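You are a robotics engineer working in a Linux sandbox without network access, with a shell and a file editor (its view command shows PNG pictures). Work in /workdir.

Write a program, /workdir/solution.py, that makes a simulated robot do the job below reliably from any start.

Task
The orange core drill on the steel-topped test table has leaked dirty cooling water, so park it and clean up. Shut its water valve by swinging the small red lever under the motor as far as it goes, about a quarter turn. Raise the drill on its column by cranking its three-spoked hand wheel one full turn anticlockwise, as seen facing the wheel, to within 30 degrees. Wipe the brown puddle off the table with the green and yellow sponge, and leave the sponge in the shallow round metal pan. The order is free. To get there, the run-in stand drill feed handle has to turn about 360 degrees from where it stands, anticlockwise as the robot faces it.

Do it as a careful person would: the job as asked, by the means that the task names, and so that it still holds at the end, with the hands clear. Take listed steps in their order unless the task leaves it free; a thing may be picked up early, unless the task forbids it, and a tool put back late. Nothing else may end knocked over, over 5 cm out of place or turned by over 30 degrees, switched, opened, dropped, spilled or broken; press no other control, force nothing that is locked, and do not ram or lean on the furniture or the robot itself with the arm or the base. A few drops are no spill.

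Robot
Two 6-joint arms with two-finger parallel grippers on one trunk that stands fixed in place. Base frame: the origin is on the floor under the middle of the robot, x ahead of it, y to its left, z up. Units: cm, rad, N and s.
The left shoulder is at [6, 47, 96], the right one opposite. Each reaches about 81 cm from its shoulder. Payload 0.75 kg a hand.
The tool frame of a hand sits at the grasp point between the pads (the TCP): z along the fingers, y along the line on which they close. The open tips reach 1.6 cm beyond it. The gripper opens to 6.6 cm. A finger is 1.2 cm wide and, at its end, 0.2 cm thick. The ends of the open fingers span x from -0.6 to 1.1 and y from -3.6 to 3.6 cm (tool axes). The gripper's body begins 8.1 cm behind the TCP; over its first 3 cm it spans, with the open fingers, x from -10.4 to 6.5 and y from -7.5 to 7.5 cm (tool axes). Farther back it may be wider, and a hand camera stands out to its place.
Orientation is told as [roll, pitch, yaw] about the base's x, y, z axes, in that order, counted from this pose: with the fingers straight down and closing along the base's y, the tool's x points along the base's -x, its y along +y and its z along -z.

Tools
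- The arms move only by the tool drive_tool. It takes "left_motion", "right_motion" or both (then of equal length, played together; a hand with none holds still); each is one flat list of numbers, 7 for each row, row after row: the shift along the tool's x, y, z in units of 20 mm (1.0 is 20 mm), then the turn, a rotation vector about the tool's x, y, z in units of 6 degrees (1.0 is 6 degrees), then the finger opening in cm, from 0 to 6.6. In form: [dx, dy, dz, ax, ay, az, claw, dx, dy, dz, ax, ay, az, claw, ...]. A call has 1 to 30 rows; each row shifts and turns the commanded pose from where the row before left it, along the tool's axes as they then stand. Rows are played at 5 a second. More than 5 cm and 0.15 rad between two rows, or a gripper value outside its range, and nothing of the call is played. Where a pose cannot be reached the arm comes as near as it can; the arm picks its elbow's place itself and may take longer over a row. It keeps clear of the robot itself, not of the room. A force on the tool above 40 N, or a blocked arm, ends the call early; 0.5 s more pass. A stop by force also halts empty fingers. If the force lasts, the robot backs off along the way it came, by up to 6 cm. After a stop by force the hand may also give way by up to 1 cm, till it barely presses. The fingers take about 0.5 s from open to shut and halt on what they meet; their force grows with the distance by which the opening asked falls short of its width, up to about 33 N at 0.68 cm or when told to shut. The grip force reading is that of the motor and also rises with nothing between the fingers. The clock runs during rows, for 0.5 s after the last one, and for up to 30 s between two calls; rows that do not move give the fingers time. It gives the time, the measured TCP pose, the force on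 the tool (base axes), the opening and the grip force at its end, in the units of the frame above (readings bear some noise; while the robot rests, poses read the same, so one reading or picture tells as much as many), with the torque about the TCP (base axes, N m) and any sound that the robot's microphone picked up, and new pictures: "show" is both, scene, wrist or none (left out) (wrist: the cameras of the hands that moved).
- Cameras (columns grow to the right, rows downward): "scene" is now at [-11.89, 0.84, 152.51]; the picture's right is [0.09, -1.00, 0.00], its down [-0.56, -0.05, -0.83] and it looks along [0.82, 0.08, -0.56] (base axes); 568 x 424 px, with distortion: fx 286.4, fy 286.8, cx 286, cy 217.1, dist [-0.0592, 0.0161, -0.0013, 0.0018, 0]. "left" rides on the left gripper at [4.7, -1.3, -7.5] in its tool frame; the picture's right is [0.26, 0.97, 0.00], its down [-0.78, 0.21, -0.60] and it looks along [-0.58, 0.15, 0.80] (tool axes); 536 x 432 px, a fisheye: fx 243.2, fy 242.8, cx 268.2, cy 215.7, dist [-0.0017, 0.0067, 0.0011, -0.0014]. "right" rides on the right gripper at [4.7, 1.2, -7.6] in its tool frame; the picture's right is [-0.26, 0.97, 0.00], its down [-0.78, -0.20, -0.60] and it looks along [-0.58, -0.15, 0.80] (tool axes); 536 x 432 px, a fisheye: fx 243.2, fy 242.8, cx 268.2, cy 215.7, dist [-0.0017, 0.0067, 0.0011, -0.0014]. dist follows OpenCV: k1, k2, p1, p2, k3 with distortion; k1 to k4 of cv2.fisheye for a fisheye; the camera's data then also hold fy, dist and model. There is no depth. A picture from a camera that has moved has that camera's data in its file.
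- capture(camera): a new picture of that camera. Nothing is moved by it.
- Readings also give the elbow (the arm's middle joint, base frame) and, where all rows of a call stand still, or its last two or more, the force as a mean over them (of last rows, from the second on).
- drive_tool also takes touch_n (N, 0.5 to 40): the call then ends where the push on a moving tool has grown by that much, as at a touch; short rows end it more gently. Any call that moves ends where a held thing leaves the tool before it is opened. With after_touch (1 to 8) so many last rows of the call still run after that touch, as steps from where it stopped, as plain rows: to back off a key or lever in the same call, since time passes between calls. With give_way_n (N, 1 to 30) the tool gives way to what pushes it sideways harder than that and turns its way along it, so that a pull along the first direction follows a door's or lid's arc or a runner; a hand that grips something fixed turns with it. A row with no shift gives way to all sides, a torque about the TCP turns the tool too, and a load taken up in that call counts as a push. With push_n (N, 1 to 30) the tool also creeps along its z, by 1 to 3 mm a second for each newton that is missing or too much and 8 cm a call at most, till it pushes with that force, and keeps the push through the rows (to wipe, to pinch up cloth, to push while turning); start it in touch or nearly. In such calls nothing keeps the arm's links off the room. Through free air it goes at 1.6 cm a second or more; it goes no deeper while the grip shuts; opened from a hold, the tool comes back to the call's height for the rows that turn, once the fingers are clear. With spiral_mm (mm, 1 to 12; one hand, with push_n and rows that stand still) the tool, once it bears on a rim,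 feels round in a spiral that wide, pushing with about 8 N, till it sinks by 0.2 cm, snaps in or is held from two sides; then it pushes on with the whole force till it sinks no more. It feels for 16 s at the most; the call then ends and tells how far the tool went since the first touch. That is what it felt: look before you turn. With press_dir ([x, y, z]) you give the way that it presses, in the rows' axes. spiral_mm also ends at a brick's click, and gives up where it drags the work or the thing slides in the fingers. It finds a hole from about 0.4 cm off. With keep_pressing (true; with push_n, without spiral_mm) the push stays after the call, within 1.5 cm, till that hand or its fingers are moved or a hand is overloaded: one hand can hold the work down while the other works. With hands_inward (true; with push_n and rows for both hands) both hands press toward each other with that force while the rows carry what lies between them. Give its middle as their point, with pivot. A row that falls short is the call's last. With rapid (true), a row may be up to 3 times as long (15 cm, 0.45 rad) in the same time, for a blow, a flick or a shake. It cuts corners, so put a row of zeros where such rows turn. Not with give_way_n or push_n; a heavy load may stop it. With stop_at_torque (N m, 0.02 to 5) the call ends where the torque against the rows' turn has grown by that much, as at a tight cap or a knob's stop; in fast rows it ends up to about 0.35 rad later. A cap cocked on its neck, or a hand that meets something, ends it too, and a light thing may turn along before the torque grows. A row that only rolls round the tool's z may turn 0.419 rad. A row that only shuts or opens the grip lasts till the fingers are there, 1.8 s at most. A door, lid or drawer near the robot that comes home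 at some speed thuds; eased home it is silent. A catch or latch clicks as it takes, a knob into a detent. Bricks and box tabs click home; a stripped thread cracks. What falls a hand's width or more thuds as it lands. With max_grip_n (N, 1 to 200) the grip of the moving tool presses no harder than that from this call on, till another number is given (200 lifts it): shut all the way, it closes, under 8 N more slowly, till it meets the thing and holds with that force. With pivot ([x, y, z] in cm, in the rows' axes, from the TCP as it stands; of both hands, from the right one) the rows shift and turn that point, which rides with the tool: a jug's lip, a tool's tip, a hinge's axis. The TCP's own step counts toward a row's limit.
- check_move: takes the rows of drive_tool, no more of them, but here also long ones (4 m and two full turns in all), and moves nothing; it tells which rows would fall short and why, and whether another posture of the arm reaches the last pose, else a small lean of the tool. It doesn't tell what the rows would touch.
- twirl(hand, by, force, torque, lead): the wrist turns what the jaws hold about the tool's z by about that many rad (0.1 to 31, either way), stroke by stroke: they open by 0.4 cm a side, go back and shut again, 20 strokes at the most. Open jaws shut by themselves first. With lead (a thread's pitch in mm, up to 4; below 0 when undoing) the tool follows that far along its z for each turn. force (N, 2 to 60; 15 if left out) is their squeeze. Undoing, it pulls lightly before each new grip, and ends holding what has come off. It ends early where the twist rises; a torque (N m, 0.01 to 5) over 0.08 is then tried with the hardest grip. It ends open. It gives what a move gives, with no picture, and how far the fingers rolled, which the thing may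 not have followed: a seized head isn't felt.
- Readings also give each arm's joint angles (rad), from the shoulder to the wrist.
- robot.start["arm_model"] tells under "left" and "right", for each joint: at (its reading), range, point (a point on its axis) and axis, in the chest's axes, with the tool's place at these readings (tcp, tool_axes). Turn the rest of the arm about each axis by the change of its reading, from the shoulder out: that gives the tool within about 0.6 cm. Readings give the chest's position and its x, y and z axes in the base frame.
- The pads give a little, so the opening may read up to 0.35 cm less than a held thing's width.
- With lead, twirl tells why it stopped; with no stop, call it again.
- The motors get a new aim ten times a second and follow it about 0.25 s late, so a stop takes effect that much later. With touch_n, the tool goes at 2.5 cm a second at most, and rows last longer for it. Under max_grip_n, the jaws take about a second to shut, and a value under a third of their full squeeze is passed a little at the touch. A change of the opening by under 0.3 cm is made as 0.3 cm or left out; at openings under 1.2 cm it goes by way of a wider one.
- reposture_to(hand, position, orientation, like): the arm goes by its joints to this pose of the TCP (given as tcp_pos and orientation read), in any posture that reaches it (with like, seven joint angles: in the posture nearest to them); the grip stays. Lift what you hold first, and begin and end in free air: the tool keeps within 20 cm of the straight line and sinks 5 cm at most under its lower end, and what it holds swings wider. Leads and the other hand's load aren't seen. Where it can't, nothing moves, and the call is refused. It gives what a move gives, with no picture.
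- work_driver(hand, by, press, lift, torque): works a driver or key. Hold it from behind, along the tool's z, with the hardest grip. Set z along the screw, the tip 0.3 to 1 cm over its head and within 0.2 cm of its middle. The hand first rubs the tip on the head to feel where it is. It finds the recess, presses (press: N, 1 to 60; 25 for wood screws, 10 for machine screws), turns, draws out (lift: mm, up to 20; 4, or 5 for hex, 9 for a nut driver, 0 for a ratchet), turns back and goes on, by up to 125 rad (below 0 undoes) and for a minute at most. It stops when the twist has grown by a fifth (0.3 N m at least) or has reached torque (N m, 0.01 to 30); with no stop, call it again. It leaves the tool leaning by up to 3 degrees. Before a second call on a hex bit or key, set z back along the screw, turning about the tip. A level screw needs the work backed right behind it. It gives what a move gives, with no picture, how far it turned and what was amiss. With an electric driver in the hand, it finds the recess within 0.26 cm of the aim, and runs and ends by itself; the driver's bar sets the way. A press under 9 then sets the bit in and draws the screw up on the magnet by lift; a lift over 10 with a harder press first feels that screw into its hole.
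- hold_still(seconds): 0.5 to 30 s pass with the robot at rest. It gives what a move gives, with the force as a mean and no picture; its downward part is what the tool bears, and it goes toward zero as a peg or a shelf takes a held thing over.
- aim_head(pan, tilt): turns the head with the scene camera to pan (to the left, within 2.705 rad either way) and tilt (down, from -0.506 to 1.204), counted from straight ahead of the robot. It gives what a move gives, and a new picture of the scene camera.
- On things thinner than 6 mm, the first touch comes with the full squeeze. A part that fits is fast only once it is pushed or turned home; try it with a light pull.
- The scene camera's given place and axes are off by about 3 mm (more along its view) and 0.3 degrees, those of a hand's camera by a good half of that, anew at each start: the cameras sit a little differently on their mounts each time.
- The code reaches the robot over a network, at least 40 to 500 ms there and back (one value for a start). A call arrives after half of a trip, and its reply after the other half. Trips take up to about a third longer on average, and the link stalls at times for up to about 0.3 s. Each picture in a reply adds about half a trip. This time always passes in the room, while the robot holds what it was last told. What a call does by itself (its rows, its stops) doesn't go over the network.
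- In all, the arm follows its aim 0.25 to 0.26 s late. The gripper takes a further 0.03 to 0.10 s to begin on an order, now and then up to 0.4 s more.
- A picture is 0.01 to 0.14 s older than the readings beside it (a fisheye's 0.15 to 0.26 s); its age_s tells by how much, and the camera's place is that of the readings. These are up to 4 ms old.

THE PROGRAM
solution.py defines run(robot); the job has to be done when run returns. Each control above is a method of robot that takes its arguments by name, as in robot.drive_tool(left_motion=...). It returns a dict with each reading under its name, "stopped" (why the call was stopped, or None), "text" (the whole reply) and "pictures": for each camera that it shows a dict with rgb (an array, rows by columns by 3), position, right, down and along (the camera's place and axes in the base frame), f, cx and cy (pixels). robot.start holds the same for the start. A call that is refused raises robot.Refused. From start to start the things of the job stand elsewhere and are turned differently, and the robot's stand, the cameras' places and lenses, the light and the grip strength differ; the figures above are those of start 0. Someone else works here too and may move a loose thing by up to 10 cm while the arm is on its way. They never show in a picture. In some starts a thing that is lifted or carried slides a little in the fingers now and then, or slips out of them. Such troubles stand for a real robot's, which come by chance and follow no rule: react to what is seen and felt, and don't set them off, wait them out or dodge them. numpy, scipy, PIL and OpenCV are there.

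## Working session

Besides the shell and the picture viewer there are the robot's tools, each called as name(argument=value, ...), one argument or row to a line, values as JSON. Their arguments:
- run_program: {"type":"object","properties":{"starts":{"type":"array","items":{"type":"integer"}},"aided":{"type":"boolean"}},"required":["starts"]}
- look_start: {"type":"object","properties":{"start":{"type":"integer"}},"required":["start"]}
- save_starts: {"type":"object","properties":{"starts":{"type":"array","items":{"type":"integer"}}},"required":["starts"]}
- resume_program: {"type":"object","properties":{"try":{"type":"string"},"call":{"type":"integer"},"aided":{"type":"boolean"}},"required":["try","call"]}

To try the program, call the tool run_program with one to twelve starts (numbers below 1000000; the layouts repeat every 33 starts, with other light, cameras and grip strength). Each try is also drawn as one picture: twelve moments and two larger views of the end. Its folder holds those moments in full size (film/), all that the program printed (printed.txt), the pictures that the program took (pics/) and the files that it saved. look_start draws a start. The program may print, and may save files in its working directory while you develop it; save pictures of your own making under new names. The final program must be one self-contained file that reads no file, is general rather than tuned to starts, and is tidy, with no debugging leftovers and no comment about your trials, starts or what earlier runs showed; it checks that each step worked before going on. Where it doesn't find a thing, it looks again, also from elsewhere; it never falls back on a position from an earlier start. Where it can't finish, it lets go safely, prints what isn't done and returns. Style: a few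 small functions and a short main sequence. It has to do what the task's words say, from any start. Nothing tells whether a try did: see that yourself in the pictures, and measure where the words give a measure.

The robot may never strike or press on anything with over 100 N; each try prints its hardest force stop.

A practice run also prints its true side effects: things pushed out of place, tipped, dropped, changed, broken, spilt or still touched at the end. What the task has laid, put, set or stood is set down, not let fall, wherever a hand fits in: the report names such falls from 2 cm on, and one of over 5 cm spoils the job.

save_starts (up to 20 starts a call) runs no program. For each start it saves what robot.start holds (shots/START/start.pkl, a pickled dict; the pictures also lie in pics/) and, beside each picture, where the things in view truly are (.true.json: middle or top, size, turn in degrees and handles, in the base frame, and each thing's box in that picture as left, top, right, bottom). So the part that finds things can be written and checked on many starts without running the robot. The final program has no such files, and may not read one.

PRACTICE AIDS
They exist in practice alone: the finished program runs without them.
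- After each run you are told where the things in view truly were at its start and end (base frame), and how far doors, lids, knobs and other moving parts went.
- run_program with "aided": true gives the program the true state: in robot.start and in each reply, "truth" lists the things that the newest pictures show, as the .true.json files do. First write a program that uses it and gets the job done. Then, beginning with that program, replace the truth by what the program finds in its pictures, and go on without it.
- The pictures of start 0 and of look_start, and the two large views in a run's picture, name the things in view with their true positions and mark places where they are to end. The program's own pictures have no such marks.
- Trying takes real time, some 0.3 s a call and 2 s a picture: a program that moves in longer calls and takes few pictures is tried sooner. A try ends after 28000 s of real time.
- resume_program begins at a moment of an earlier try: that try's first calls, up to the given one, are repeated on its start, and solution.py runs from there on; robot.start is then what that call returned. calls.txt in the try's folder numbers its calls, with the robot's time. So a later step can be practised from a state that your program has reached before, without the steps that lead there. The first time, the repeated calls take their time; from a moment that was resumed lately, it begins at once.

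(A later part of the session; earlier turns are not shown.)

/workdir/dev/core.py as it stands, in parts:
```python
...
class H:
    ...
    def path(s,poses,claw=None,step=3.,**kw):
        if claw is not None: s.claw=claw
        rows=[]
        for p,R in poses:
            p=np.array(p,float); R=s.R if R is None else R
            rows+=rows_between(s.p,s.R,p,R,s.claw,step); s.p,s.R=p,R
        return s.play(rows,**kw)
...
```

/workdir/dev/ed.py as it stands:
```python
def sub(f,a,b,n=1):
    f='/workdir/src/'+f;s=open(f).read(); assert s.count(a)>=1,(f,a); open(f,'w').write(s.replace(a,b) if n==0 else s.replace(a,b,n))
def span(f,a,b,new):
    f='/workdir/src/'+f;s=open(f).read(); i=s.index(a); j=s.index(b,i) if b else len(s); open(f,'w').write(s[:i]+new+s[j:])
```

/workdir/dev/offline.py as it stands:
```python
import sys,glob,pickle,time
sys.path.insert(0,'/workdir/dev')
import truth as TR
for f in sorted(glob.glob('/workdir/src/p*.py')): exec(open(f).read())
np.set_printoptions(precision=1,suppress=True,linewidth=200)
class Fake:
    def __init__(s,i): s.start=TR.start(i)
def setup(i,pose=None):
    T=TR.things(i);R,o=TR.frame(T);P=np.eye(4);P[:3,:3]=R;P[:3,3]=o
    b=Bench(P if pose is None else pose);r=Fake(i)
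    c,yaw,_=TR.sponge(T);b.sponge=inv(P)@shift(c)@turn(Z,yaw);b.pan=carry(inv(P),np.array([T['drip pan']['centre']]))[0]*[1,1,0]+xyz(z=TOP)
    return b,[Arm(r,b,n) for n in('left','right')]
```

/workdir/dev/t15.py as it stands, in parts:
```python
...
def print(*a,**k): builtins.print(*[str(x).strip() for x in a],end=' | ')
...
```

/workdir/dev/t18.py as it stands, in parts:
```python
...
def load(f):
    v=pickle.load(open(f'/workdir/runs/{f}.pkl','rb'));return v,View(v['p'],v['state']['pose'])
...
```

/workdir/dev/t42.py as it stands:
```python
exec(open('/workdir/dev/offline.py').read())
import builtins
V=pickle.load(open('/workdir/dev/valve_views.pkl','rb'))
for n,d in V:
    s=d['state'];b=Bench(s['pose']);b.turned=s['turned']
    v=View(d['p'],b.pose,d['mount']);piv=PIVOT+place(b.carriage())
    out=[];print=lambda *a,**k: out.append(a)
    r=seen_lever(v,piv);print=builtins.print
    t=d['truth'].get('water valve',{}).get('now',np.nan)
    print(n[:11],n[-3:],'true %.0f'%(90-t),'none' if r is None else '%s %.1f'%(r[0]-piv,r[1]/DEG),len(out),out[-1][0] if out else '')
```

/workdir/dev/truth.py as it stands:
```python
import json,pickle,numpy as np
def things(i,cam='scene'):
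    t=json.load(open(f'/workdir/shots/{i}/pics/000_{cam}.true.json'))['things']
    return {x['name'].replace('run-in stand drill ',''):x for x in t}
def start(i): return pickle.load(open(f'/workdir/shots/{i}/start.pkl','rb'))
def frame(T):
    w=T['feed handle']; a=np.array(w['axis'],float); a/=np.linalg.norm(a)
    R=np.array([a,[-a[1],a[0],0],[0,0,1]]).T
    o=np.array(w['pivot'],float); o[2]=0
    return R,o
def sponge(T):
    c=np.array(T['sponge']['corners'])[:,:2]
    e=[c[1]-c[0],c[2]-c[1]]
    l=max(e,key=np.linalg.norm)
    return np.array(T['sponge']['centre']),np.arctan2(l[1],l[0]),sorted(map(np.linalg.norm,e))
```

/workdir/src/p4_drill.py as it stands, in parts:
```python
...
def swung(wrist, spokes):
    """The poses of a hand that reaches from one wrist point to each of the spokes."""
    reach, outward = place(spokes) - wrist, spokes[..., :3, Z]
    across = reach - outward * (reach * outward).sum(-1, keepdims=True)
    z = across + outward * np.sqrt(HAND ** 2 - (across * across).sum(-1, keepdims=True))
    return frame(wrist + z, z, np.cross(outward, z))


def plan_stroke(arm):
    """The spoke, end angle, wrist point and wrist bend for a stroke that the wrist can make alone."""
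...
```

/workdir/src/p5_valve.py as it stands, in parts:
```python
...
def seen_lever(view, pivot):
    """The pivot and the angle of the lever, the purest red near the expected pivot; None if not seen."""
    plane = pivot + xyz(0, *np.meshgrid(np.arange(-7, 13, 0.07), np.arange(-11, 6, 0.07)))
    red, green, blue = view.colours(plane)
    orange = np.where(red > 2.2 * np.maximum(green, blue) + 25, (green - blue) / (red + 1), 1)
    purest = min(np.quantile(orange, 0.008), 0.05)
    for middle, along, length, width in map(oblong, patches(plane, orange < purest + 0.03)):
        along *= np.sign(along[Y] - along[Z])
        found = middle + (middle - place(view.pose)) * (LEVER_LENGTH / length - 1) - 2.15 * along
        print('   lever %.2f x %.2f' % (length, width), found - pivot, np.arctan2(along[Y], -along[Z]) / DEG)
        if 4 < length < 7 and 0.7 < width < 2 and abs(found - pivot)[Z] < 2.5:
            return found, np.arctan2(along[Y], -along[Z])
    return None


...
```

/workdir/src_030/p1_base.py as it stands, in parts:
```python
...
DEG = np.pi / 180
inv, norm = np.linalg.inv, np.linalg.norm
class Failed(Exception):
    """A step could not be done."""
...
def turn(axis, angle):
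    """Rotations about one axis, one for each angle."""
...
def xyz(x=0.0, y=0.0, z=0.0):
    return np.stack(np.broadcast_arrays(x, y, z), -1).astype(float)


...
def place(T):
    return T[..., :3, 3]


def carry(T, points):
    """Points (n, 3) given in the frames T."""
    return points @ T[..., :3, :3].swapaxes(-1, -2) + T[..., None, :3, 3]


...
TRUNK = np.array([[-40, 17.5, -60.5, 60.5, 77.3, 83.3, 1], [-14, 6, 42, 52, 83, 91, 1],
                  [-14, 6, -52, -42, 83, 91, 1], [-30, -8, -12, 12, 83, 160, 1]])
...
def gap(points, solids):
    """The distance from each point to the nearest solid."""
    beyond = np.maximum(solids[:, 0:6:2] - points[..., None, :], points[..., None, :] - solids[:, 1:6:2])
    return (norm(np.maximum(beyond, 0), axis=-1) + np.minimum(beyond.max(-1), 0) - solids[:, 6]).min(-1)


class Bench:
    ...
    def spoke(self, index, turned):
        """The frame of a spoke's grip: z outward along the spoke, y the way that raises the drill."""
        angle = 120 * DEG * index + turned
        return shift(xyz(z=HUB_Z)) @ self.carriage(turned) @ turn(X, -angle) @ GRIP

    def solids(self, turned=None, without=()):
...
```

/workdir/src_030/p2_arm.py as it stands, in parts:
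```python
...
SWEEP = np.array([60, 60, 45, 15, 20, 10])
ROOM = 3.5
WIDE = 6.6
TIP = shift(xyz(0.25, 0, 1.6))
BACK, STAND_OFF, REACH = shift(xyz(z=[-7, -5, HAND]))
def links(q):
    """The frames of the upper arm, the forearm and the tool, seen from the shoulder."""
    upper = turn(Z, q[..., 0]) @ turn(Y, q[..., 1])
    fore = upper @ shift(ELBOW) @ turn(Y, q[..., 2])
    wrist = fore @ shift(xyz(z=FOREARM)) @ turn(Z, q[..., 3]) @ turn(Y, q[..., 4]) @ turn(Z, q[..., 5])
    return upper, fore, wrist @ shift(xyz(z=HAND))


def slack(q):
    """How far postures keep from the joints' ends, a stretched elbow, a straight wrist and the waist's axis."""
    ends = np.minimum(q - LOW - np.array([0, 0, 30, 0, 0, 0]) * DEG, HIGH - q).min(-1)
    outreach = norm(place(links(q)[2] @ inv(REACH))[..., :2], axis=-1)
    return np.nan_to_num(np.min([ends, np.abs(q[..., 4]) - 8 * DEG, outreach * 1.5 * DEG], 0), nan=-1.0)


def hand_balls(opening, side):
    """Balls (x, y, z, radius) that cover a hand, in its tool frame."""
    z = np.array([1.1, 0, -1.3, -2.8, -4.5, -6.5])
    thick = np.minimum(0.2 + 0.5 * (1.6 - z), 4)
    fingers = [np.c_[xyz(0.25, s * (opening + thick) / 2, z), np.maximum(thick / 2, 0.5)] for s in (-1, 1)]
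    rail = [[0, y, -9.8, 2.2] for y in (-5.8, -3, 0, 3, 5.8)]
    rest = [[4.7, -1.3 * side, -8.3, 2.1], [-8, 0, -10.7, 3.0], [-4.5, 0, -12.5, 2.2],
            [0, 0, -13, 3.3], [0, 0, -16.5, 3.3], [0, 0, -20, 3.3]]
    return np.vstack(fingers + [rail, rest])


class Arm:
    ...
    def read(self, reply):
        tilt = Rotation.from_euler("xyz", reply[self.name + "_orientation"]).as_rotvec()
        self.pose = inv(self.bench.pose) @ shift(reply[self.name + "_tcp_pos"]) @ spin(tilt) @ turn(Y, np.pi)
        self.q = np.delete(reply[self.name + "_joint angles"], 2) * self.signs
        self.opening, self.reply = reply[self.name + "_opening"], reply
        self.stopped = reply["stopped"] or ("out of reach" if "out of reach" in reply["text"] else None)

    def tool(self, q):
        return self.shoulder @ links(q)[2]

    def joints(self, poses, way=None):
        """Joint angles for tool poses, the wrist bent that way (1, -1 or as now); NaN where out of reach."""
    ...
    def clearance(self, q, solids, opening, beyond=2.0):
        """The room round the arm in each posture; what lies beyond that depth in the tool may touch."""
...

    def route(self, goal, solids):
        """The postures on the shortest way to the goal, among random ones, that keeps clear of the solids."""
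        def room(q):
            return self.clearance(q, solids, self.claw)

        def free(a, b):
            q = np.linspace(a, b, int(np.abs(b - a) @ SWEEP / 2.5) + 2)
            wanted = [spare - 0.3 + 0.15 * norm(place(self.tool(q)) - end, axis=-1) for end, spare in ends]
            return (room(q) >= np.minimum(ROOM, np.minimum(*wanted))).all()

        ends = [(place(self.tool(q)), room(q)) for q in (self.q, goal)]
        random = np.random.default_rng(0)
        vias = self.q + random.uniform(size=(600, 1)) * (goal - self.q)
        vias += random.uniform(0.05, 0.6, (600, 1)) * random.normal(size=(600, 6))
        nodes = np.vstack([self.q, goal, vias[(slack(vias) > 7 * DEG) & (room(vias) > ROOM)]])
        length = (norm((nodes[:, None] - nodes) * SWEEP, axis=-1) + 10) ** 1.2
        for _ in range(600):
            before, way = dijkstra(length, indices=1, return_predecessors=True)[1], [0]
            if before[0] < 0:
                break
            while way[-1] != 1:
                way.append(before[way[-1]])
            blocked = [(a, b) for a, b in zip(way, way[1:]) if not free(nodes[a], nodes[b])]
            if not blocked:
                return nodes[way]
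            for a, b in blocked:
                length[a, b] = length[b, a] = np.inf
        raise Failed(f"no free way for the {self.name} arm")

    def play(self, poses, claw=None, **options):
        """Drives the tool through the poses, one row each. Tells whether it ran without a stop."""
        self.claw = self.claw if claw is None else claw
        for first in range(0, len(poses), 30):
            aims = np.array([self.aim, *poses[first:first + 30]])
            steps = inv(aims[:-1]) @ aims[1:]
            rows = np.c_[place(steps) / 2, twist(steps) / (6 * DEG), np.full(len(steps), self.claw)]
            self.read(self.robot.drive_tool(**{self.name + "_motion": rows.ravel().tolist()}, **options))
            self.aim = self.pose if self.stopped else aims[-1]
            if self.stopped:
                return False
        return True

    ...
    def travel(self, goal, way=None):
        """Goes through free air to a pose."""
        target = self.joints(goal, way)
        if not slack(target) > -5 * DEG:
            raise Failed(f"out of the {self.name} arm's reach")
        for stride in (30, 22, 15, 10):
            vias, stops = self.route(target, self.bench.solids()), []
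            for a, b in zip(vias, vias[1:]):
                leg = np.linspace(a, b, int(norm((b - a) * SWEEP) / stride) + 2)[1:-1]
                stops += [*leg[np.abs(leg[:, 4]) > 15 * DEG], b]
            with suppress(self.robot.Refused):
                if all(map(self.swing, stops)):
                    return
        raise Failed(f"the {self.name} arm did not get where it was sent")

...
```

```bash
cd /workdir; sed -i "s/d\['mount'\])/d.get('mount',np.eye(4)))/" dev/t42.py; python3 dev/t42.py
```

```text
017_start0/ 002 true 10 [ 0.  -2.4  0.6] 11.3 1    lever 5.38 x 1.32
017_start0/ 003 true 90 [-0.3 -2.5  0.9] 90.0 1    lever 5.51 x 1.17
018_start6/ 002 true 10 [-0.4  3.9  0.9] 4.8 1    lever 5.63 x 1.84
018_start6/ 003 true 90 none 5    lever 0.34 x 0.34
019_start28 002 true 10 [0.6 0.7 0.1] 7.1 1    lever 5.15 x 1.29
019_start28 003 true 90 [0.4 0.6 0.3] 86.4 1    lever 5.22 x 1.17
028_start13 008 true 10 [ 1.3  0.3 -1.1] 8.1 1    lever 4.86 x 1.07
028_start13 009 true 10 [ 1.4  0.3 -1. ] 8.1 1    lever 4.79 x 1.11
028_start13 010 true 86 [ 1.5  0.2 -0.8] 82.9 1    lever 4.73 x 1.03
028_start20 008 true 10 [ 0.7 -1.3 -0.6] 10.3 1    lever 5.11 x 1.18
028_start20 009 true 85 [ 1.1 -1.3 -0.6] 85.2 1    lever 4.93 x 1.14
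028_start20 010 true 90 [ 1.  -1.4 -0.5] 90.0 1    lever 4.95 x 1.07
028_start28 008 true 10 [0.6 0.4 0.1] 8.1 1    lever 5.12 x 1.23
028_start28 009 true 90 [0.4 0.3 0.3] 87.4 1    lever 5.22 x 1.13
028_start5/ 008 true 10 [ 0.2 -0.2 -0.2] 10.1 1    lever 5.33 x 1.25
028_start5/ 009 true 90 [ 0.2 -0.3 -0.1] 90.0 1    lever 5.30 x 1.16
030_start2/ 008 true 10 [1.1 1.5 0.2] 12.5 1    lever 4.95 x 1.19
030_start2/ 009 true 10 [ 1.6  1.6 -0. ] 11.9 1    lever 4.74 x 1.24
030_start2/ 010 true 90 [1.3 1.3 0.5] 90.0 1    lever 4.81 x 1.12
030_start2/ 011 true 90 [0.7 1.7 0.2] 90.0 1    lever 5.04 x 1.11
030_start2/ 012 true 90 [0.6 1.7 0.1] 91.7 1    lever 5.08 x 1.10
030_start2/ 013 true 90 [0.6 1.7 0.2] 90.0 1    lever 5.07 x 1.11
030_start2/ 014 true 90 [ 1.   1.6 -0. ] 92.2 1    lever 4.99 x 1.12
030_start2/ 015 true 90 [0.7 1.7 0.2] 90.0 1    lever 5.03 x 1.10
030_start2/ 016 true 90 none 1    lever 3.48 x 1.08
030_start2/ 017 true 90 none 1    lever 3.54 x 1.04
030_start2/ 018 true 90 none 1    lever 3.52 x 1.10
030_start2/ 019 true 90 none 1    lever 2.30 x 1.02
030_start2/ 020 true 90 none 1    lever 3.30 x 1.15
030_start2/ 021 true 90 none 3    lever 0.34 x 0.34
030_start2/ 022 true 90 none 1    lever 3.53 x 1.09
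030_start2/ 023 true 90 none 1    lever 2.01 x 1.05
030_start26 008 true 10 [ 1.7 -0.7 -0.8] 10.9 1    lever 4.74 x 1.10
030_start26 009 true 10 [ 1.4 -0.6 -0.7] 11.3 1    lever 4.77 x 1.10
030_start26 010 true 90 [ 1.5 -0.7 -0.5] 90.0 1    lever 4.77 x 1.01
030_start28 008 true 10 [0.7 0.3 0.1] 8.7 1    lever 5.07 x 1.28
030_start28 009 true 90 [0.5 0.3 0.2] 88.0 1    lever 5.17 x 1.13
030_start4/ 008 true 10 [-0.5  1.5  0.7] 4.8 1    lever 5.61 x 1.27
030_start4/ 009 true 10 [-0.5  1.2  0.5] 6.1 1    lever 5.62 x 1.23
030_start4/ 010 true 10 [-0.4  1.4  0.8] 6.6 1    lever 5.54 x 1.31
030_start4/ 011 true 10 [-0.2  1.4  0.4] 6.7 1    lever 5.47 x 1.23
030_start4/ 012 true 10 [-0.4  1.4  0.8] 6.7 1    lever 5.58 x 1.34
030_start4/ 013 true 10 [-0.2  1.3  0.3] 6.5 1    lever 5.51 x 1.27
030_start4/ 014 true 10 [-0.4  1.5  0.7] 5.4 1    lever 5.57 x 1.36
030_start4/ 015 true 10 [-0.1  1.4  0.4] 6.3 1    lever 5.43 x 1.21
030_start4/ 016 true 10 [-0.3  1.5  0.7] 6.1 1    lever 5.53 x 1.26
030_start4/ 017 true 10 [-0.5  1.3  0.4] 5.7 1    lever 5.61 x 1.25
030_start4/ 018 true 10 [-0.4  1.5  0.7] 5.7 1    lever 5.58 x 1.32
030_start4/ 019 true 10 [-0.1  1.4  0.3] 6.1 1    lever 5.45 x 1.24
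030_start4/ 020 true 10 [-0.4  1.4  0.8] 6.7 1    lever 5.57 x 1.29
030_start4/ 021 true 10 [-0.3  1.4  0.4] 6.3 1    lever 5.51 x 1.22
030_start4/ 022 true 10 [-0.3  1.4  0.8] 6.6 1    lever 5.52 x 1.31
030_start4/ 023 true 10 [-0.5  1.3  0.3] 6.3 1    lever 5.61 x 1.27
030_start6/ 003 true 10 [0.1 3.6 0.5] 6.3 1    lever 5.37 x 1.54
030_start6/ 004 true 10 [-0.2  2.9  0.8] 7.7 1    lever 5.50 x 1.45
030_start6/ 005 true 86 [-1.3  2.   0.9] 84.3 1    lever 6.19 x 1.20
030_start6/ 006 true 86 [-1.6  1.9  0.9] 84.7 1    lever 6.26 x 1.19
030_start6/ 007 true 90 [-1.6  1.9  0.9] 87.6 1    lever 6.24 x 1.15
030_start9/ 008 true 10 [ 1.5  0.3 -1. ] 9.9 1    lever 4.82 x 1.11
030_start9/ 009 true 90 [ 1.4  0.1 -0.7] 90.0 1    lever 4.83 x 1.02
```

```bash
cd /workdir; python3 - <<'E'
import pickle,numpy as np,cv2
from PIL import Image
ims=[]
for n in ['030_start2/view_016','030_start2/view_019','018_start6/view_003']:
    p=pickle.load(open(f'runs/{n}.pkl','rb'))['p']['rgb']
    ims.append(cv2.resize(p[:200,110:350],None,fx=2.5,fy=2.5))
p=pickle.load(open(f'runs/030_start2/view_016.pkl','rb'))['p']['rgb']
for t in np.linspace(0,1,10):
    u,v=int(183+t*90),int(38+t*28);print(u,v,p[v-1:v+2,u-1:u+2].mean((0,1)).round())
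Image.fromarray(np.hstack(ims)).save('pics/m.png')
E
```

```text
183 38 [196.  82.  86.]
193 41 [197.  85.  88.]
203 44 [192.  77.  80.]
213 47 [193.  68.  70.]
223 50 [189.  58.  59.]
233 53 [178.  48.  50.]
243 56 [171.  41.  41.]
253 59 [170.  39.  42.]
263 62 [162.  38.  38.]
273 66 [155.  40.  41.]
```

View /workdir/pics/m.png

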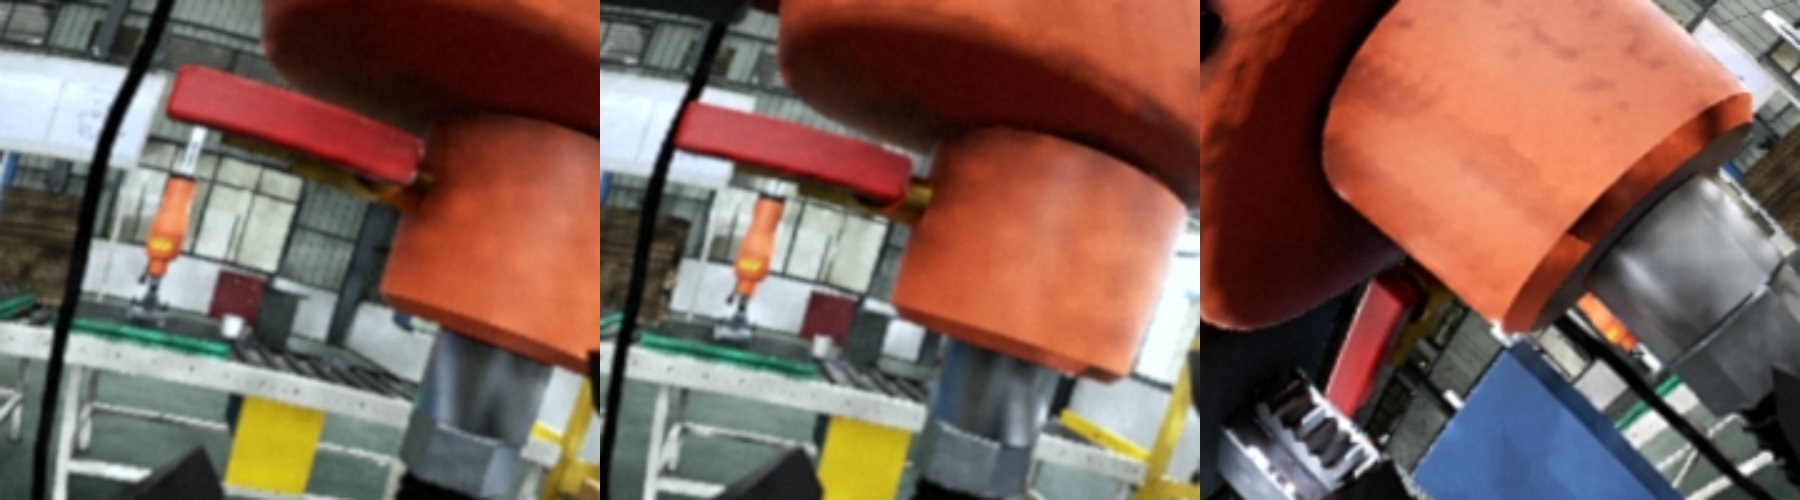

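```bash
cd /workdir; sed -i 's/red > 2.2 \* np.maximum(green, blue) + 25/red > 1.4 * np.maximum(green, blue) + 45/' src/p5_valve.py; python3 dev/t42.py | awk 'NR<=37 || NR>53'
```

```text
017_start0/ 002 true 10 [ 0.1 -2.4  0.6] 10.6 1    lever 5.37 x 1.33
017_start0/ 003 true 90 [-0.3 -2.4  0.8] 91.6 1    lever 5.55 x 1.20
018_start6/ 002 true 10 [-0.6  3.8  0.9] 4.4 1    lever 5.71 x 1.85
018_start6/ 003 true 90 [-1.6  1.7  0.3] 90.0 1    lever 6.48 x 1.29
019_start28 002 true 10 [0.6 0.7 0.1] 7.1 1    lever 5.14 x 1.30
019_start28 003 true 90 [0.3 0.7 0.3] 86.8 1    lever 5.26 x 1.18
028_start13 008 true 10 [ 1.3  0.3 -1.1] 8.5 1    lever 4.87 x 1.10
028_start13 009 true 10 [ 1.6  0.3 -1. ] 7.1 1    lever 4.71 x 1.12
028_start13 010 true 86 [ 1.5  0.2 -0.8] 83.7 1    lever 4.72 x 1.06
028_start20 008 true 10 [ 0.6 -1.3 -0.6] 10.3 1    lever 5.14 x 1.19
028_start20 009 true 85 [ 1.2 -1.3 -0.6] 86.4 1    lever 4.91 x 1.17
028_start20 010 true 90 [ 1.1 -1.3 -0.5] 90.0 1    lever 4.92 x 1.11
028_start28 008 true 10 [0.6 0.4 0.1] 8.1 1    lever 5.11 x 1.24
028_start28 009 true 90 [0.4 0.3 0.3] 87.0 1    lever 5.23 x 1.16
028_start5/ 008 true 10 [ 0.2 -0.2 -0.3] 10.9 1    lever 5.32 x 1.28
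028_start5/ 009 true 90 [ 0.2 -0.3 -0.1] 90.0 1    lever 5.30 x 1.16
030_start2/ 008 true 10 [1.  1.6 0.2] 11.8 1    lever 4.99 x 1.21
030_start2/ 009 true 10 [1.  1.8 0.1] 12.1 1    lever 4.95 x 1.28
030_start2/ 010 true 90 [0.7 1.4 0.3] 92.2 1    lever 5.08 x 1.14
030_start2/ 011 true 90 [0.6 1.7 0.2] 90.0 1    lever 5.04 x 1.14
030_start2/ 012 true 90 [0.6 1.7 0.2] 90.0 1    lever 5.06 x 1.12
030_start2/ 013 true 90 [0.6 1.7 0.2] 90.0 1    lever 5.08 x 1.13
030_start2/ 014 true 90 [ 0.9  1.6 -0.1] 92.2 1    lever 5.03 x 1.13
030_start2/ 015 true 90 [0.6 1.7 0.1] 92.2 1    lever 5.08 x 1.15
030_start2/ 016 true 90 [1.1 1.7 0.5] 92.9 1    lever 4.95 x 1.12
030_start2/ 017 true 90 [0.5 1.7 0.4] 92.3 1    lever 5.18 x 1.10
030_start2/ 018 true 90 [0.9 1.6 0.1] 92.5 1    lever 5.05 x 1.13
030_start2/ 019 true 90 [0.7 1.9 0.4] 90.0 1    lever 5.15 x 1.10
030_start2/ 020 true 90 [ 1.1  1.8 -0.1] 93.2 1    lever 5.03 x 1.13
030_start2/ 021 true 90 [0.6 1.8 0.3] 92.1 1    lever 5.18 x 1.08
030_start2/ 022 true 90 [ 1.   1.9 -0. ] 92.4 1    lever 5.08 x 1.11
030_start2/ 023 true 90 [0.7 1.8 0.5] 91.8 1    lever 5.17 x 1.06
030_start26 008 true 10 [ 1.7 -0.7 -0.8] 11.3 1    lever 4.74 x 1.13
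030_start26 009 true 10 [ 1.4 -0.6 -0.8] 11.3 1    lever 4.77 x 1.14
030_start26 010 true 90 [ 1.5 -0.7 -0.5] 90.0 1    lever 4.77 x 1.01
030_start28 008 true 10 [0.7 0.3 0.1] 8.7 1    lever 5.07 x 1.28
030_start28 009 true 90 [0.5 0.3 0.2] 87.6 1    lever 5.15 x 1.15
030_start6/ 003 true 10 [-0.1  3.5  0.5] 6.3 1    lever 5.47 x 1.52
030_start6/ 004 true 10 [-0.3  2.9  0.8] 6.7 1    lever 5.55 x 1.42
030_start6/ 005 true 86 [-1.2  2.1  0.9] 84.3 1    lever 6.13 x 1.25
030_start6/ 006 true 86 [-1.5  2.1  0.9] 84.3 1    lever 6.19 x 1.23
030_start6/ 007 true 90 [-1.4  2.1  0.9] 87.4 1    lever 6.13 x 1.19
030_start9/ 008 true 10 [ 1.4  0.3 -1. ] 10.3 1    lever 4.86 x 1.13
030_start9/ 009 true 90 [ 1.4  0.1 -0.7] 90.0 1    lever 4.82 x 1.07
```

```bash
cd /workdir; cat > dev/t43.py <<'E'
exec(open('/workdir/dev/offline.py').read())
L=pickle.load(open('/workdir/runs/030_start6/log.pkl','rb'))
b,arms=setup(6,L[0]['bench']);b.pan=b.sponge=None;a=arms[1]
print('shoulder',place(a.shoulder),'home',a.q/DEG,a.clearance(a.q,b.solids(),WIDE))
index,until,wrist,way=plan_stroke(a);ready=swung(wrist,b.spoke(index,0.))@BACK
q=a.joints(ready,way);print(index,until/DEG,way,q/DEG,place(ready),a.clearance(q,b.solids(),WIDE),slack(q)/DEG)
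for name,(s,g) in dict(wheel=(a.q,q),home=(L[-1]['q'],a.home)).items():
    a.q=s;t=time.time()
    print(name,s/DEG,g/DEG,a.clearance(s,b.solids(),WIDE))
    try: print(a.route(g,b.solids())/DEG)
    except Failed as e: print(e)
    print(time.time()-t)
E
python3 dev/t43.py
```

```text
shoulder [-32.5  -4.5  96. ] home [  0.1 -19.3  90.7  -0.2 108.9  -0.2] 5.052543379626421
2 119.0 -1 [  24.9  -52.8  152.7  121.4 -104.7   37.3] [-16.2  -7.8 104.7] 2.978682262593612 0.27646579684265854
wheel [  0.1 -19.3  90.7  -0.2 108.9  -0.2] [  24.9  -52.8  152.7  121.4 -104.7   37.3] 5.052543379626421
no free way for the right arm
2.9341957569122314
home [-108.    24.2  158.4   86.8   90.    -3. ] [  0.1 -19.3  90.7  -0.2 108.9  -0.2] 0.5408293156641975
no free way for the right arm
3.6566405296325684
```

```bash
cd /workdir; ls runs | grep start6; for r in runs/*_start6; do echo $r $(grep -c . $r/log.txt 2>/dev/null) $(grep -o "wheel -\?[0-9]*" $r/log.txt | tail -1); done; f=$(grep -l "wheel -3" runs/*_start6/log.txt | tail -1); echo $f; grep -vE "crank|lead" $f | cut -c1-170 | head -60
```

```text
014_start6
016_start6
018_start6
027_start6
030_start6
runs/014_start6
runs/016_start6 102 wheel -349
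runs/018_start6 19
runs/027_start6 75
runs/030_start6 54 wheel 0
runs/016_start6/log.txt
      view 1 scene scene_view<raise_drill wheel 0
   match 1.35 rival 0.91 aside -1.2 found -0.4
 19.4 r travel<stroke<rais n49 [-16.2  -7.7 104.7] lag [ 0.1 -0.1 -0. ] F [ 1 -7  6] op 6.6 [  25  -54  152  122 -104   38] wheel 0 
      view 2 right hand_view<stroke<raise_drill wheel 0
   match 1.06 rival 0.67 aside -0.0 found 0.1
 21.7 r move<stroke<raise_ n7 [-11.7 -12.2 101.4] lag [ 0.1 -0.  -0.2] F [-8 -1  6] op 6.6 [-15 -52 159 113 -67  25] wheel 0 
 23.2 r grip<stroke<raise_ n3 [-11.7 -12.2 101.3] lag [ 0.1 -0.  -0.1] F [-3  7  4] op 2.2 [-15 -51 159 112 -67  25] wheel 2 
 41.7 r grip<stroke<raise_ n3 [-12.1  -1.2 127.6] lag [0.  0.1 0.2] F [-6 -2 -4] op 6.6 [-17 -53 156  20 -70 -28] wheel -108 
 43.3 r stroke<raise_drill n5 [-16.2  -0.5 122.5] lag [-0.3 -0.3 -0.1] F [8 6 3] op 6.6 [  6 -58 167  31 -85 -46] wheel -108 
      view 3 scene scene_view<raise_drill wheel -108
   match 1.26 rival 0.90 aside -0.8 found 108.6
 50.5 r travel<stroke<rais n28 [-16.2  -6.7 106.2] lag [ 0.1  0.1 -0.1] F [ 0 -5  3] op 6.6 [  23  -57  147  125 -102   38] wheel -108 
      view 4 right hand_view<stroke<raise_drill wheel -108
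   match 1.18 rival 0.75 aside -1.6 found 109.2
 52.6 r move<stroke<raise_ n7 [-11.7 -10.  102.2] lag [ 0.2 -0.3 -0.2] F [-6  0  7] op 6.6 [-14 -53 154 122 -67  25] wheel -108 
 54.1 r grip<stroke<raise_ n3 [-11.5 -10.1 102.1] lag [ 0.1 -0.2 -0.2] F [-4 -4  2] op 2.2 [-14 -53 154 122 -67  25] wheel -108 
 75.3 r grip<stroke<raise_ n3 [-11.7  -3.4 129.6] lag [-0.1 -0.1  0.3] F [-2  0 -7] op 6.5 [-14 -53 151  31 -70 -30] wheel -218 
 76.9 r stroke<raise_drill n5 [-16.   -2.  124.8] lag [-0.1 -0.1 -0.1] F [8 6 4] op 6.5 [ 13 -57 162  39 -90 -48] wheel -218 
      view 5 scene scene_view<raise_drill wheel -218
   match 1.06 rival 0.87 aside -1.6 found 219.8
 84.9 r travel<stroke<rais n28 [-16.1  -5.4 108.6] lag [ 0.1  0.  -0.4] F [ 2 -7  3] op 6.5 [  22  -58  140  128 -101   38] wheel -218 
      view 6 right hand_view<stroke<raise_drill wheel -218
   match 1.13 rival 0.48 aside -0.0 found 217.3
 87.0 r move<stroke<raise_ n7 [-11.4  -8.  103.3] lag [ 0.   0.1 -0.4] F [-6  0  5] op 6.5 [-15 -54 149 132 -65  23] wheel -218 
 88.4 r grip<stroke<raise_ n3 [-11.4  -7.9 103.2] lag [-0.   0.  -0.4] F [-2 -3  3] op 2.2 [-15 -54 149 132 -64  23] wheel -217 
114.4 r grip<stroke<raise_ n3 [-11.7  -2.1 132.7] lag [0.1 0.3 0.2] F [-6 -8 -5] op 6.6 [-16 -54 146  27 -61 -32] wheel -344 
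116.0 r stroke<raise_drill n5 [-15.9  -1.2 127.7] lag [-0.1 -0.  -0.1] F [7 4 5] op 6.6 [  9 -61 157  36 -78 -52] wheel -344 
      view 7 scene scene_view<raise_drill wheel -344
   match 1.08 rival 0.92 aside -0.8 found 344.8
117.4 r travel<stroke<rais n2 [-16.7  -3.2 127.2] lag [ 0.3  0.4 -0. ] F [ -2 -12  -1] op 6.6 [ 16 -60 157  41 -89 -53] wheel -344 
      view 8 right hand_view<stroke<raise_drill wheel -344
   match 1.17 rival 0.84 aside 1.2 found 353.8
119.5 r move<stroke<raise_ n7 [-11.9  -1.9 132.8] lag [0.3 0.3 0.1] F [-9 -1 -7] op 6.6 [-15 -55 146  28 -60 -35] wheel -344 
121.1 r grip<stroke<raise_ n3 [-11.9  -2.1 132.9] lag [ 0.3  0.6 -0. ] F [-4 -8  0] op 1.9 [-15 -54 145  28 -60 -35] wheel -344 
125.5 r grip<stroke<raise_ n3 [-11.9  -1.2 134.1] lag [0.  0.3 0.1] F [-3 -7 -6] op 6.6 [-15 -55 144  26 -57 -36] wheel -349 
127.2 r stroke<raise_drill n5 [-16.2  -0.6 129.2] lag [-0.1  0.  -0.3] F [6 4 5] op 6.6 [ 10 -62 155  35 -74 -58] wheel -349 
      view 9 scene scene_view<raise_drill wheel -349
   match 1.21 rival 0.88 aside -0.8 found 349.3grep: runs/014_start6/log.txt: No such file or directory
```

```bash
cd /workdir; cat > dev/x2.py <<'E'
import sys; sys.path.insert(0,'/workdir/dev')
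from ed import *
span('p2_arm.py','    def route(','    def play(','''    def route(self, goal, wanted, random):
        """The postures on the shortest way to the goal, among random ones, that keeps that much room; None if none."""
        def room(q):
            return self.clearance(q, solids, self.claw)

        def free(a, b):
            q = np.linspace(a, b, int(np.abs(b - a) @ SWEEP / 2.5) + 2)
            least = [spare - 0.3 + 0.15 * norm(place(self.tool(q)) - end, axis=-1) for end, spare in ends]
            return (room(q) >= np.minimum(wanted, np.minimum(*least))).all()

        solids = self.bench.solids()
        ends = [(place(self.tool(q)), room(q)) for q in (self.q, goal)]
        vias = self.q + np.clip(random.uniform(-0.3, 1.3, (1000, 1)), 0, 1) * (goal - self.q)
        vias += random.uniform(0.05, 0.6, (1000, 1)) * random.normal(size=(1000, 6))
        nodes = np.vstack([self.q, goal, vias[(slack(vias) > 5 * DEG) & (room(vias) > wanted)]])
        length = (norm((nodes[:, None] - nodes) * SWEEP, axis=-1) + 10) ** 1.2
        for _ in range(600):
            before, way = dijkstra(length, indices=1, return_predecessors=True)[1], [0]
            if before[0] < 0:
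                break
            while way[-1] != 1:
                way.append(before[way[-1]])
            blocked = [(a, b) for a, b in zip(way, way[1:]) if not free(nodes[a], nodes[b])]
            if not blocked:
                return nodes[way]
            for a, b in blocked:
                length[a, b] = length[b, a] = np.inf
        return None

''')
E
python3 dev/x2.py
cat > dev/t43.py <<'E'
exec(open('/workdir/dev/offline.py').read())
L=pickle.load(open('/workdir/runs/030_start6/log.pkl','rb'))
b,arms=setup(6,L[0]['bench']);b.pan=b.sponge=None;a=arms[1]
index,until,wrist,way=plan_stroke(a);ready=swung(wrist,b.spoke(index,0.))@BACK
q=a.joints(ready,way)
for name,(s,g) in dict(wheel=(a.q,q),home=(L[-1]['q'],a.home)).items():
  for wanted in (3.5,2.5,1.5):
    res=[]
    for seed in range(4):
        a.q=s;t=time.time()
        r=a.route(g,wanted,np.random.default_rng(seed))
        res.append((None if r is None else len(r),round(time.time()-t,1)))
    print(name,wanted,res)
E
python3 dev/t43.py
```

```text
wheel 3.5 [(None, 9.7), (4, 3.5), (None, 9.2), (None, 9.4)]
wheel 2.5 [(None, 8.9), (4, 6.0), (None, 9.0), (None, 9.2)]
wheel 1.5 [(None, 8.9), (None, 8.8), (None, 9.5), (None, 9.6)]
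home 3.5 [(None, 10.2), (None, 10.2), (None, 9.8), (None, 9.6)]
home 2.5 [(None, 9.3), (None, 9.7), (None, 9.9), (None, 9.5)]
home 1.5 [(None, 9.3), (None, 9.2), (None, 8.9), (None, 9.0)]
```

```bash
cd /workdir; cat > dev/x2.py <<'E'
import sys; sys.path.insert(0,'/workdir/dev')
from ed import *
span('p2_arm.py','    def route(','    def play(','''    def route(self, goal):
        """The postures on a way to the goal that keeps clear of all; near its ends, as clear as those are."""
        def free_share(a, b):
            q = np.linspace(a, b, int(np.abs(b - a) @ SWEEP / 2.5) + 2)[1:]
            wanted = [spare - 0.3 + 0.15 * norm(place(self.tool(q)) - end, axis=-1) for end, spare in ends]
            clear = self.clearance(q, solids, self.claw) >= np.minimum(ROOM, np.minimum(*wanted))
            return np.cumprod(clear).mean()

        solids = self.bench.solids()
        ends = [(place(self.tool(q)), self.clearance(q, solids, self.claw)) for q in (self.q, goal)]
        way = find_way(self.q, goal, free_share)
        if way is None:
            raise Failed(f"no free way for the {self.name} arm")
        return shortened(way, free_share)

''')
sub('p2_arm.py','def hand_balls(','''def find_way(start, goal, free_share):
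    """Postures from start to goal, found by growing a tree at random from each till they meet; None if they don't."""
    def grow(tree, target):
        branch = tree[norm((np.array([branch[-1] for branch in tree]) - target) * SWEEP, axis=1).argmin()]
        share = free_share(branch[-1], target)
        tip = target if share == 1 else branch[-1] + 0.7 * share * (target - branch[-1])
        if tip is target or share > 0 and slack(tip) > 3 * DEG:
            tree.append(branch + [tip])
        return tree[-1]

    trees, random = ([[start]], [[goal]]), np.random.default_rng(0)
    for k in range(3000):
        grow(trees[k % 2], trees[1 - k % 2][-1][-1])
        if trees[0][-1][-1] is trees[1][-1][-1]:
            return trees[0][-1] + trees[1][-1][-2::-1]
        via = start + random.uniform() * (goal - start) + random.uniform(0.1, 0.9) * random.normal(size=6)
        if slack(via) > 7 * DEG:
            grow(trees[k % 2], via)
    return None


def shortened(way, free_share):
    """The way with its corners cut, from either end in turn."""
    for _ in range(4):
        spots = [q for a, b in zip(way, way[1:]) for q in np.linspace(a, b, 5)[1:] if slack(q) > 3 * DEG or (q == b).all()]
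        way = way[:1]
        while spots:
            k = next((k for k in range(len(spots) - 1, 0, -1) if free_share(way[-1], spots[k]) == 1), 0)
            way, spots = way + [spots[k]], spots[k + 1:]
        way.reverse()
    return way


def hand_balls(''')
sub('p2_arm.py','self.route(target, self.bench.solids())','self.route(target)')
E
python3 dev/x2.py
cat > dev/t43.py <<'E'
exec(open('/workdir/dev/offline.py').read())
L=pickle.load(open('/workdir/runs/030_start6/log.pkl','rb'))
b,arms=setup(6,L[0]['bench']);b.pan=b.sponge=None;a=arms[1]
index,until,wrist,way=plan_stroke(a);ready=swung(wrist,b.spoke(index,0.))@BACK
q=a.joints(ready,way)
rng=np.random.default_rng
for name,(s,g) in dict(wheel=(a.q,q),home=(L[-1]['q'],a.home)).items():
    for seed in range(5):
        np.random.default_rng=lambda _:rng(seed)
        a.q=s;t=time.time()
        try: r=np.array(a.route(g));print(name,len(r),'len %.0f direct %.0f'%(norm(np.diff(r,axis=0)*SWEEP,axis=1).sum(),norm((g-s)*SWEEP)),'t %.1f'%(time.time()-t),(r[1:-1]/DEG).round().tolist())
        except Failed as e: print(name,e,time.time()-t)
E
python3 dev/t43.py
```

```text
wheel 4 len 149 direct 104 t 22.6 [[34.0, -81.0, 127.0, 111.0, -97.0, 25.0], [32.0, -67.0, 141.0, 123.0, -99.0, 46.0]]
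wheel 3 len 140 direct 104 t 16.6 [[23.0, -75.0, 113.0, 126.0, -88.0, 23.0]]
wheel no free way for the right arm 25.137514352798462
wheel no free way for the right arm 25.783939123153687
wheel 3 len 156 direct 104 t 9.8 [[42.0, -76.0, 111.0, 137.0, -97.0, -2.0]]
home 5 len 240 direct 135 t 20.4 [[-129.0, -33.0, 135.0, 7.0, 47.0, 15.0], [-88.0, -57.0, 88.0, 55.0, 43.0, -13.0], [-21.0, -29.0, 86.0, 33.0, 86.0, -5.0]]
home 6 len 281 direct 135 t 6.6 [[-110.0, 27.0, 138.0, 67.0, 90.0, -2.0], [-108.0, -20.0, 120.0, 30.0, 77.0, -53.0], [-96.0, -60.0, 131.0, -17.0, 72.0, -84.0], [-9.0, -58.0, 55.0, 61.0, 105.0, -2.0]]
home 5 len 272 direct 135 t 8.7 [[-135.0, -7.0, 96.0, 64.0, 104.0, 58.0], [-110.0, -69.0, 95.0, 41.0, 101.0, -21.0], [-11.0, -31.0, 87.0, 36.0, 82.0, 15.0]]
home 6 len 225 direct 135 t 11.3 [[-120.0, 15.0, 143.0, 103.0, 97.0, 3.0], [-117.0, -12.0, 98.0, 127.0, 107.0, -46.0], [-63.0, -44.0, 55.0, 20.0, 70.0, -62.0], [-25.0, -30.0, 75.0, 11.0, 90.0, -28.0]]
home 5 len 273 direct 135 t 19.1 [[-113.0, 19.0, 153.0, 87.0, 85.0, -13.0], [-108.0, -79.0, 113.0, 105.0, -30.0, 31.0], [-27.0, -24.0, 80.0, 45.0, 98.0, -21.0]]
```

```bash
cd /workdir; cat > dev/t44.py <<'E'
exec(open('/workdir/dev/offline.py').read())
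L=pickle.load(open('/workdir/runs/030_start6/log.pkl','rb'))
b,arms=setup(6,L[0]['bench']);b.pan=b.sponge=None;a=arms[1]
def parts(q):
    upper, fore, tool = (a.shoulder @ T for T in links(q))
    hand = hand_balls(WIDE, a.side)
    points = np.concatenate([carry(upper, xyz([0, 0, 0, 6], 0, [18, 24, 30, 30])),carry(fore, xyz(z=[5, 10, 15, 20, 25])), carry(tool, hand[:, :3])], -2)
    radii = np.r_[np.full(9, 3.8), hand[:, 3]]
    S=b.solids()
    g=np.array([gap(points,s[None])-radii for s in S]);i,j=np.unravel_index(g.argmin(),g.shape)
    t=gap(carry(b.pose, points), TRUNK)-radii;s=norm(points - place(a.shoulder), axis=-1) - 6-radii
    return 'solid %d ball %d %.1f | trunk ball %d %.1f | shoulder ball %d %.1f'%(i,j,g.min(),t.argmin(),t.min(),s.argmin(),s.min())
L16=pickle.load(open('/workdir/runs/016_start6/log.pkl','rb'))
for q in np.linspace(np.array([0,-19,91,0,109,0]),[23,-75,113,126,-88,23],8).tolist()+np.linspace(np.array([23,-75,113,126,-88,23]),[25,-53,153,121,-104.7,37],6).tolist(): print(np.round(q),parts(np.array(q)*DEG))
print()
for e in L[:11]: print((e['q']/DEG).round(),parts(e['q']))
print(parts(L[-1]['q']))
E
python3 dev/t44.py
```

```text
[  0. -19.  91.   0. 109.   0.] solid 22 ball 21 5.1 | trunk ball 0 17.2 | shoulder ball 0 8.2
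[  3. -27.  94.  18.  81.   3.] solid 10 ball 14 9.3 | trunk ball 0 16.2 | shoulder ball 0 8.2
[  7. -35.  97.  36.  53.   7.] solid 22 ball 8 12.6 | trunk ball 0 15.0 | shoulder ball 0 8.2
[ 10. -43. 100.  54.  25.  10.] solid 8 ball 27 12.9 | trunk ball 0 13.4 | shoulder ball 0 8.2
[ 13. -51. 104.  72.  -4.  13.] solid 8 ball 27 13.7 | trunk ball 0 11.5 | shoulder ball 0 8.2
[ 16. -59. 107.  90. -32.  16.] solid 22 ball 27 11.9 | trunk ball 0 9.5 | shoulder ball 0 8.2
[ 20. -67. 110. 108. -60.  20.] solid 22 ball 12 10.7 | trunk ball 0 7.3 | shoulder ball 0 8.2
[ 23. -75. 113. 126. -88.  23.] solid 22 ball 9 6.1 | trunk ball 0 5.0 | shoulder ball 0 8.2
[ 23. -75. 113. 126. -88.  23.] solid 22 ball 9 6.1 | trunk ball 0 5.0 | shoulder ball 0 8.2
[ 23. -71. 121. 125. -91.  26.] solid 20 ball 9 3.9 | trunk ball 0 6.3 | shoulder ball 0 8.2
[ 24. -66. 129. 124. -95.  29.] solid 17 ball 9 3.6 | trunk ball 0 7.6 | shoulder ball 0 8.2
[ 24. -62. 137. 123. -98.  31.] solid 20 ball 26 4.0 | trunk ball 0 8.8 | shoulder ball 0 8.2
[  25.  -57.  145.  122. -101.   34.] solid 31 ball 9 3.4 | trunk ball 0 10.0 | shoulder ball 27 5.8
[  25.  -53.  153.  121. -105.   37.] solid 33 ball 9 4.1 | trunk ball 0 11.1 | shoulder ball 27 3.0

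[-13. -25.  83.  21. 101.   5.] solid 22 ball 21 4.1 | trunk ball 0 16.5 | shoulder ball 0 8.2
[-25. -32.  74.  41.  93.  10.] solid 8 ball 27 9.3 | trunk ball 0 15.4 | shoulder ball 0 8.2
[-44. -48.  85.  18.  65. -11.] solid 8 ball 9 8.8 | trunk ball 0 12.8 | shoulder ball 0 8.2
[-58. -63.  96. -12.  36. -29.] solid 22 ball 20 18.1 | trunk ball 2 7.7 | shoulder ball 0 8.2
[-72. -50.  93.  -0.  47. -17.] solid 12 ball 15 10.6 | trunk ball 2 10.1 | shoulder ball 0 8.2
[-94. -35.  89.  21.  60. -11.] solid 12 ball 15 4.8 | trunk ball 0 15.6 | shoulder ball 0 8.2
[-113.  -21.   85.   39.   72.   -2.] solid 12 ball 19 9.4 | trunk ball 0 17.2 | shoulder ball 0 8.2
[-115.   -4.  101.   53.   74.   -8.] solid 12 ball 26 11.6 | trunk ball 0 18.2 | shoulder ball 0 8.2
[-116.   12.  117.   66.   77.  -14.] solid 9 ball 9 10.7 | trunk ball 0 17.8 | shoulder ball 0 8.2
[-118.   28.  134.   80.   79.  -20.] solid 9 ball 9 4.0 | trunk ball 21 7.9 | shoulder ball 0 8.2
[-108.   29.  153.   86.   90.   -1.] solid 13 ball 15 1.7 | trunk ball 27 2.8 | shoulder ball 0 8.2
solid 36 ball 26 1.5 | trunk ball 27 0.5 | shoulder ball 21 6.8
```

```bash
cd /workdir; cat > dev/x2.py <<'E'
import sys; sys.path.insert(0,'/workdir/dev')
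from ed import *
sub('p2_arm.py','''        way = find_way(self.q, goal, free_share)
        if way is None:
            raise Failed(f"no free way for the {self.name} arm")
        return shortened(way, free_share)
''','''        for room in (3.5, 2.8, 2.1, 1.4):
            way = find_way(self.q, goal, free_share)
            if way is not None:
                return shortened(way, free_share)
        raise Failed(f"no free way for the {self.name} arm")
''')
sub('p2_arm.py','np.minimum(ROOM, np.minimum(*wanted))','np.minimum(room, np.minimum(*wanted))')
sub('p2_arm.py','ROOM = 3.5\n','')
sub('p2_arm.py','range(3000)','range(1500)')
E
python3 dev/x2.py; grep -n ROOM src/*; python3 dev/t43.py; ls dev; cat dev/t15.py
```

```text
wheel 3 len 156 direct 104 t 14.0 [[32.0, -85.0, 115.0, 149.0, -73.0, 36.0]]
wheel 3 len 141 direct 104 t 14.1 [[26.0, -71.0, 107.0, 136.0, -84.0, 15.0]]
wheel 3 len 143 direct 104 t 38.0 [[3.0, -77.0, 133.0, 135.0, -91.0, 67.0]]
wheel no free way for the right arm 49.45045804977417
wheel 3 len 156 direct 104 t 9.9 [[42.0, -76.0, 111.0, 137.0, -97.0, -2.0]]
home 5 len 240 direct 135 t 18.6 [[-129.0, -33.0, 135.0, 7.0, 47.0, 15.0], [-88.0, -57.0, 88.0, 55.0, 43.0, -13.0], [-21.0, -29.0, 86.0, 33.0, 86.0, -5.0]]
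home 6 len 281 direct 135 t 6.0 [[-110.0, 27.0, 138.0, 67.0, 90.0, -2.0], [-108.0, -20.0, 120.0, 30.0, 77.0, -53.0], [-96.0, -60.0, 131.0, -17.0, 72.0, -84.0], [-9.0, -58.0, 55.0, 61.0, 105.0, -2.0]]
home 5 len 272 direct 135 t 8.1 [[-135.0, -7.0, 96.0, 64.0, 104.0, 58.0], [-110.0, -69.0, 95.0, 41.0, 101.0, -21.0], [-11.0, -31.0, 87.0, 36.0, 82.0, 15.0]]
home 6 len 225 direct 135 t 11.0 [[-120.0, 15.0, 143.0, 103.0, 97.0, 3.0], [-117.0, -12.0, 98.0, 127.0, 107.0, -46.0], [-63.0, -44.0, 55.0, 20.0, 70.0, -62.0], [-25.0, -30.0, 75.0, 11.0, 90.0, -28.0]]
home 5 len 273 direct 135 t 18.0 [[-113.0, 19.0, 153.0, 87.0, 85.0, -13.0], [-108.0, -79.0, 113.0, 105.0, -30.0, 31.0], [-27.0, -24.0, 80.0, 45.0, 98.0, -21.0]]
a1.py
a2.py
a3.py
a4.py
b1.py
benches.pkl
brief.sh
cam.py
core.py
devlog.py
e1.py
e10.py
e11.py
e12.py
e13.py
e14.py
e15.py
e16.py
e17.py
e18.py
e19.py
e2.py
e3.py
e4.py
e5.py
e6.py
e7.py
e8.py
e9.py
ed.py
kin.py
mk.py
mont.py
offline.py
p7_old.py
rect.py
t1.py
t10.py
t11.py
t12.py
t13.py
t14.py
t15.py
t16.py
t17.py
t18.py
t19.py
t2.py
t20.py
t21.py
t22.py
t23.py
t24.py
t25.py
t26.py
t27.py
t28.py
t29.py
t3.py
t30.py
t31.py
t32.py
t33.py
t34.py
t35.py
t4.py
t40.py
t41.py
t42.py
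t43.py
t44.py
t5.py
t6.py
t7.py
t8.py
t9.py
truth.py
valve_views.pkl
vf.py
vm.py
x1.py
x2.py
exec(open('/workdir/dev/offline.py').read())
np.set_printoptions(precision=2)
B=pickle.load(open('/workdir/dev/benches.pkl','rb'))
import builtins
def print(*a,**k): builtins.print(*[str(x).strip() for x in a],end=' | ')
for i in map(int,sys.argv[1:]):
    b,arms=setup(i);arm=nearest(arms,-15,50)
    v=View(TR.start(i)['pictures']['scene'],*B[i]);b.puddle=seen_stains(v)[0]
    t=time.time();print(i)
    for n in range(4):
        w,end,tilt=plan_holds(arm,b.sponge[None])[0]
        print('tilt %.0f w %.2f'%(tilt/DEG,w))
        if w>0.35-.08*n:
            now=b.sponge@turn(Z,end)
            for paths in (wipes(b.puddle),lays(b)): now=plan_ferry(arm,tilt,now,paths)[1][-1]
            break
        try: b.sponge=plan_nudge(arm)[0][-1]
        except Failed as e: print(e);break
    builtins.print('%.0fs'%(time.time()-t))
```

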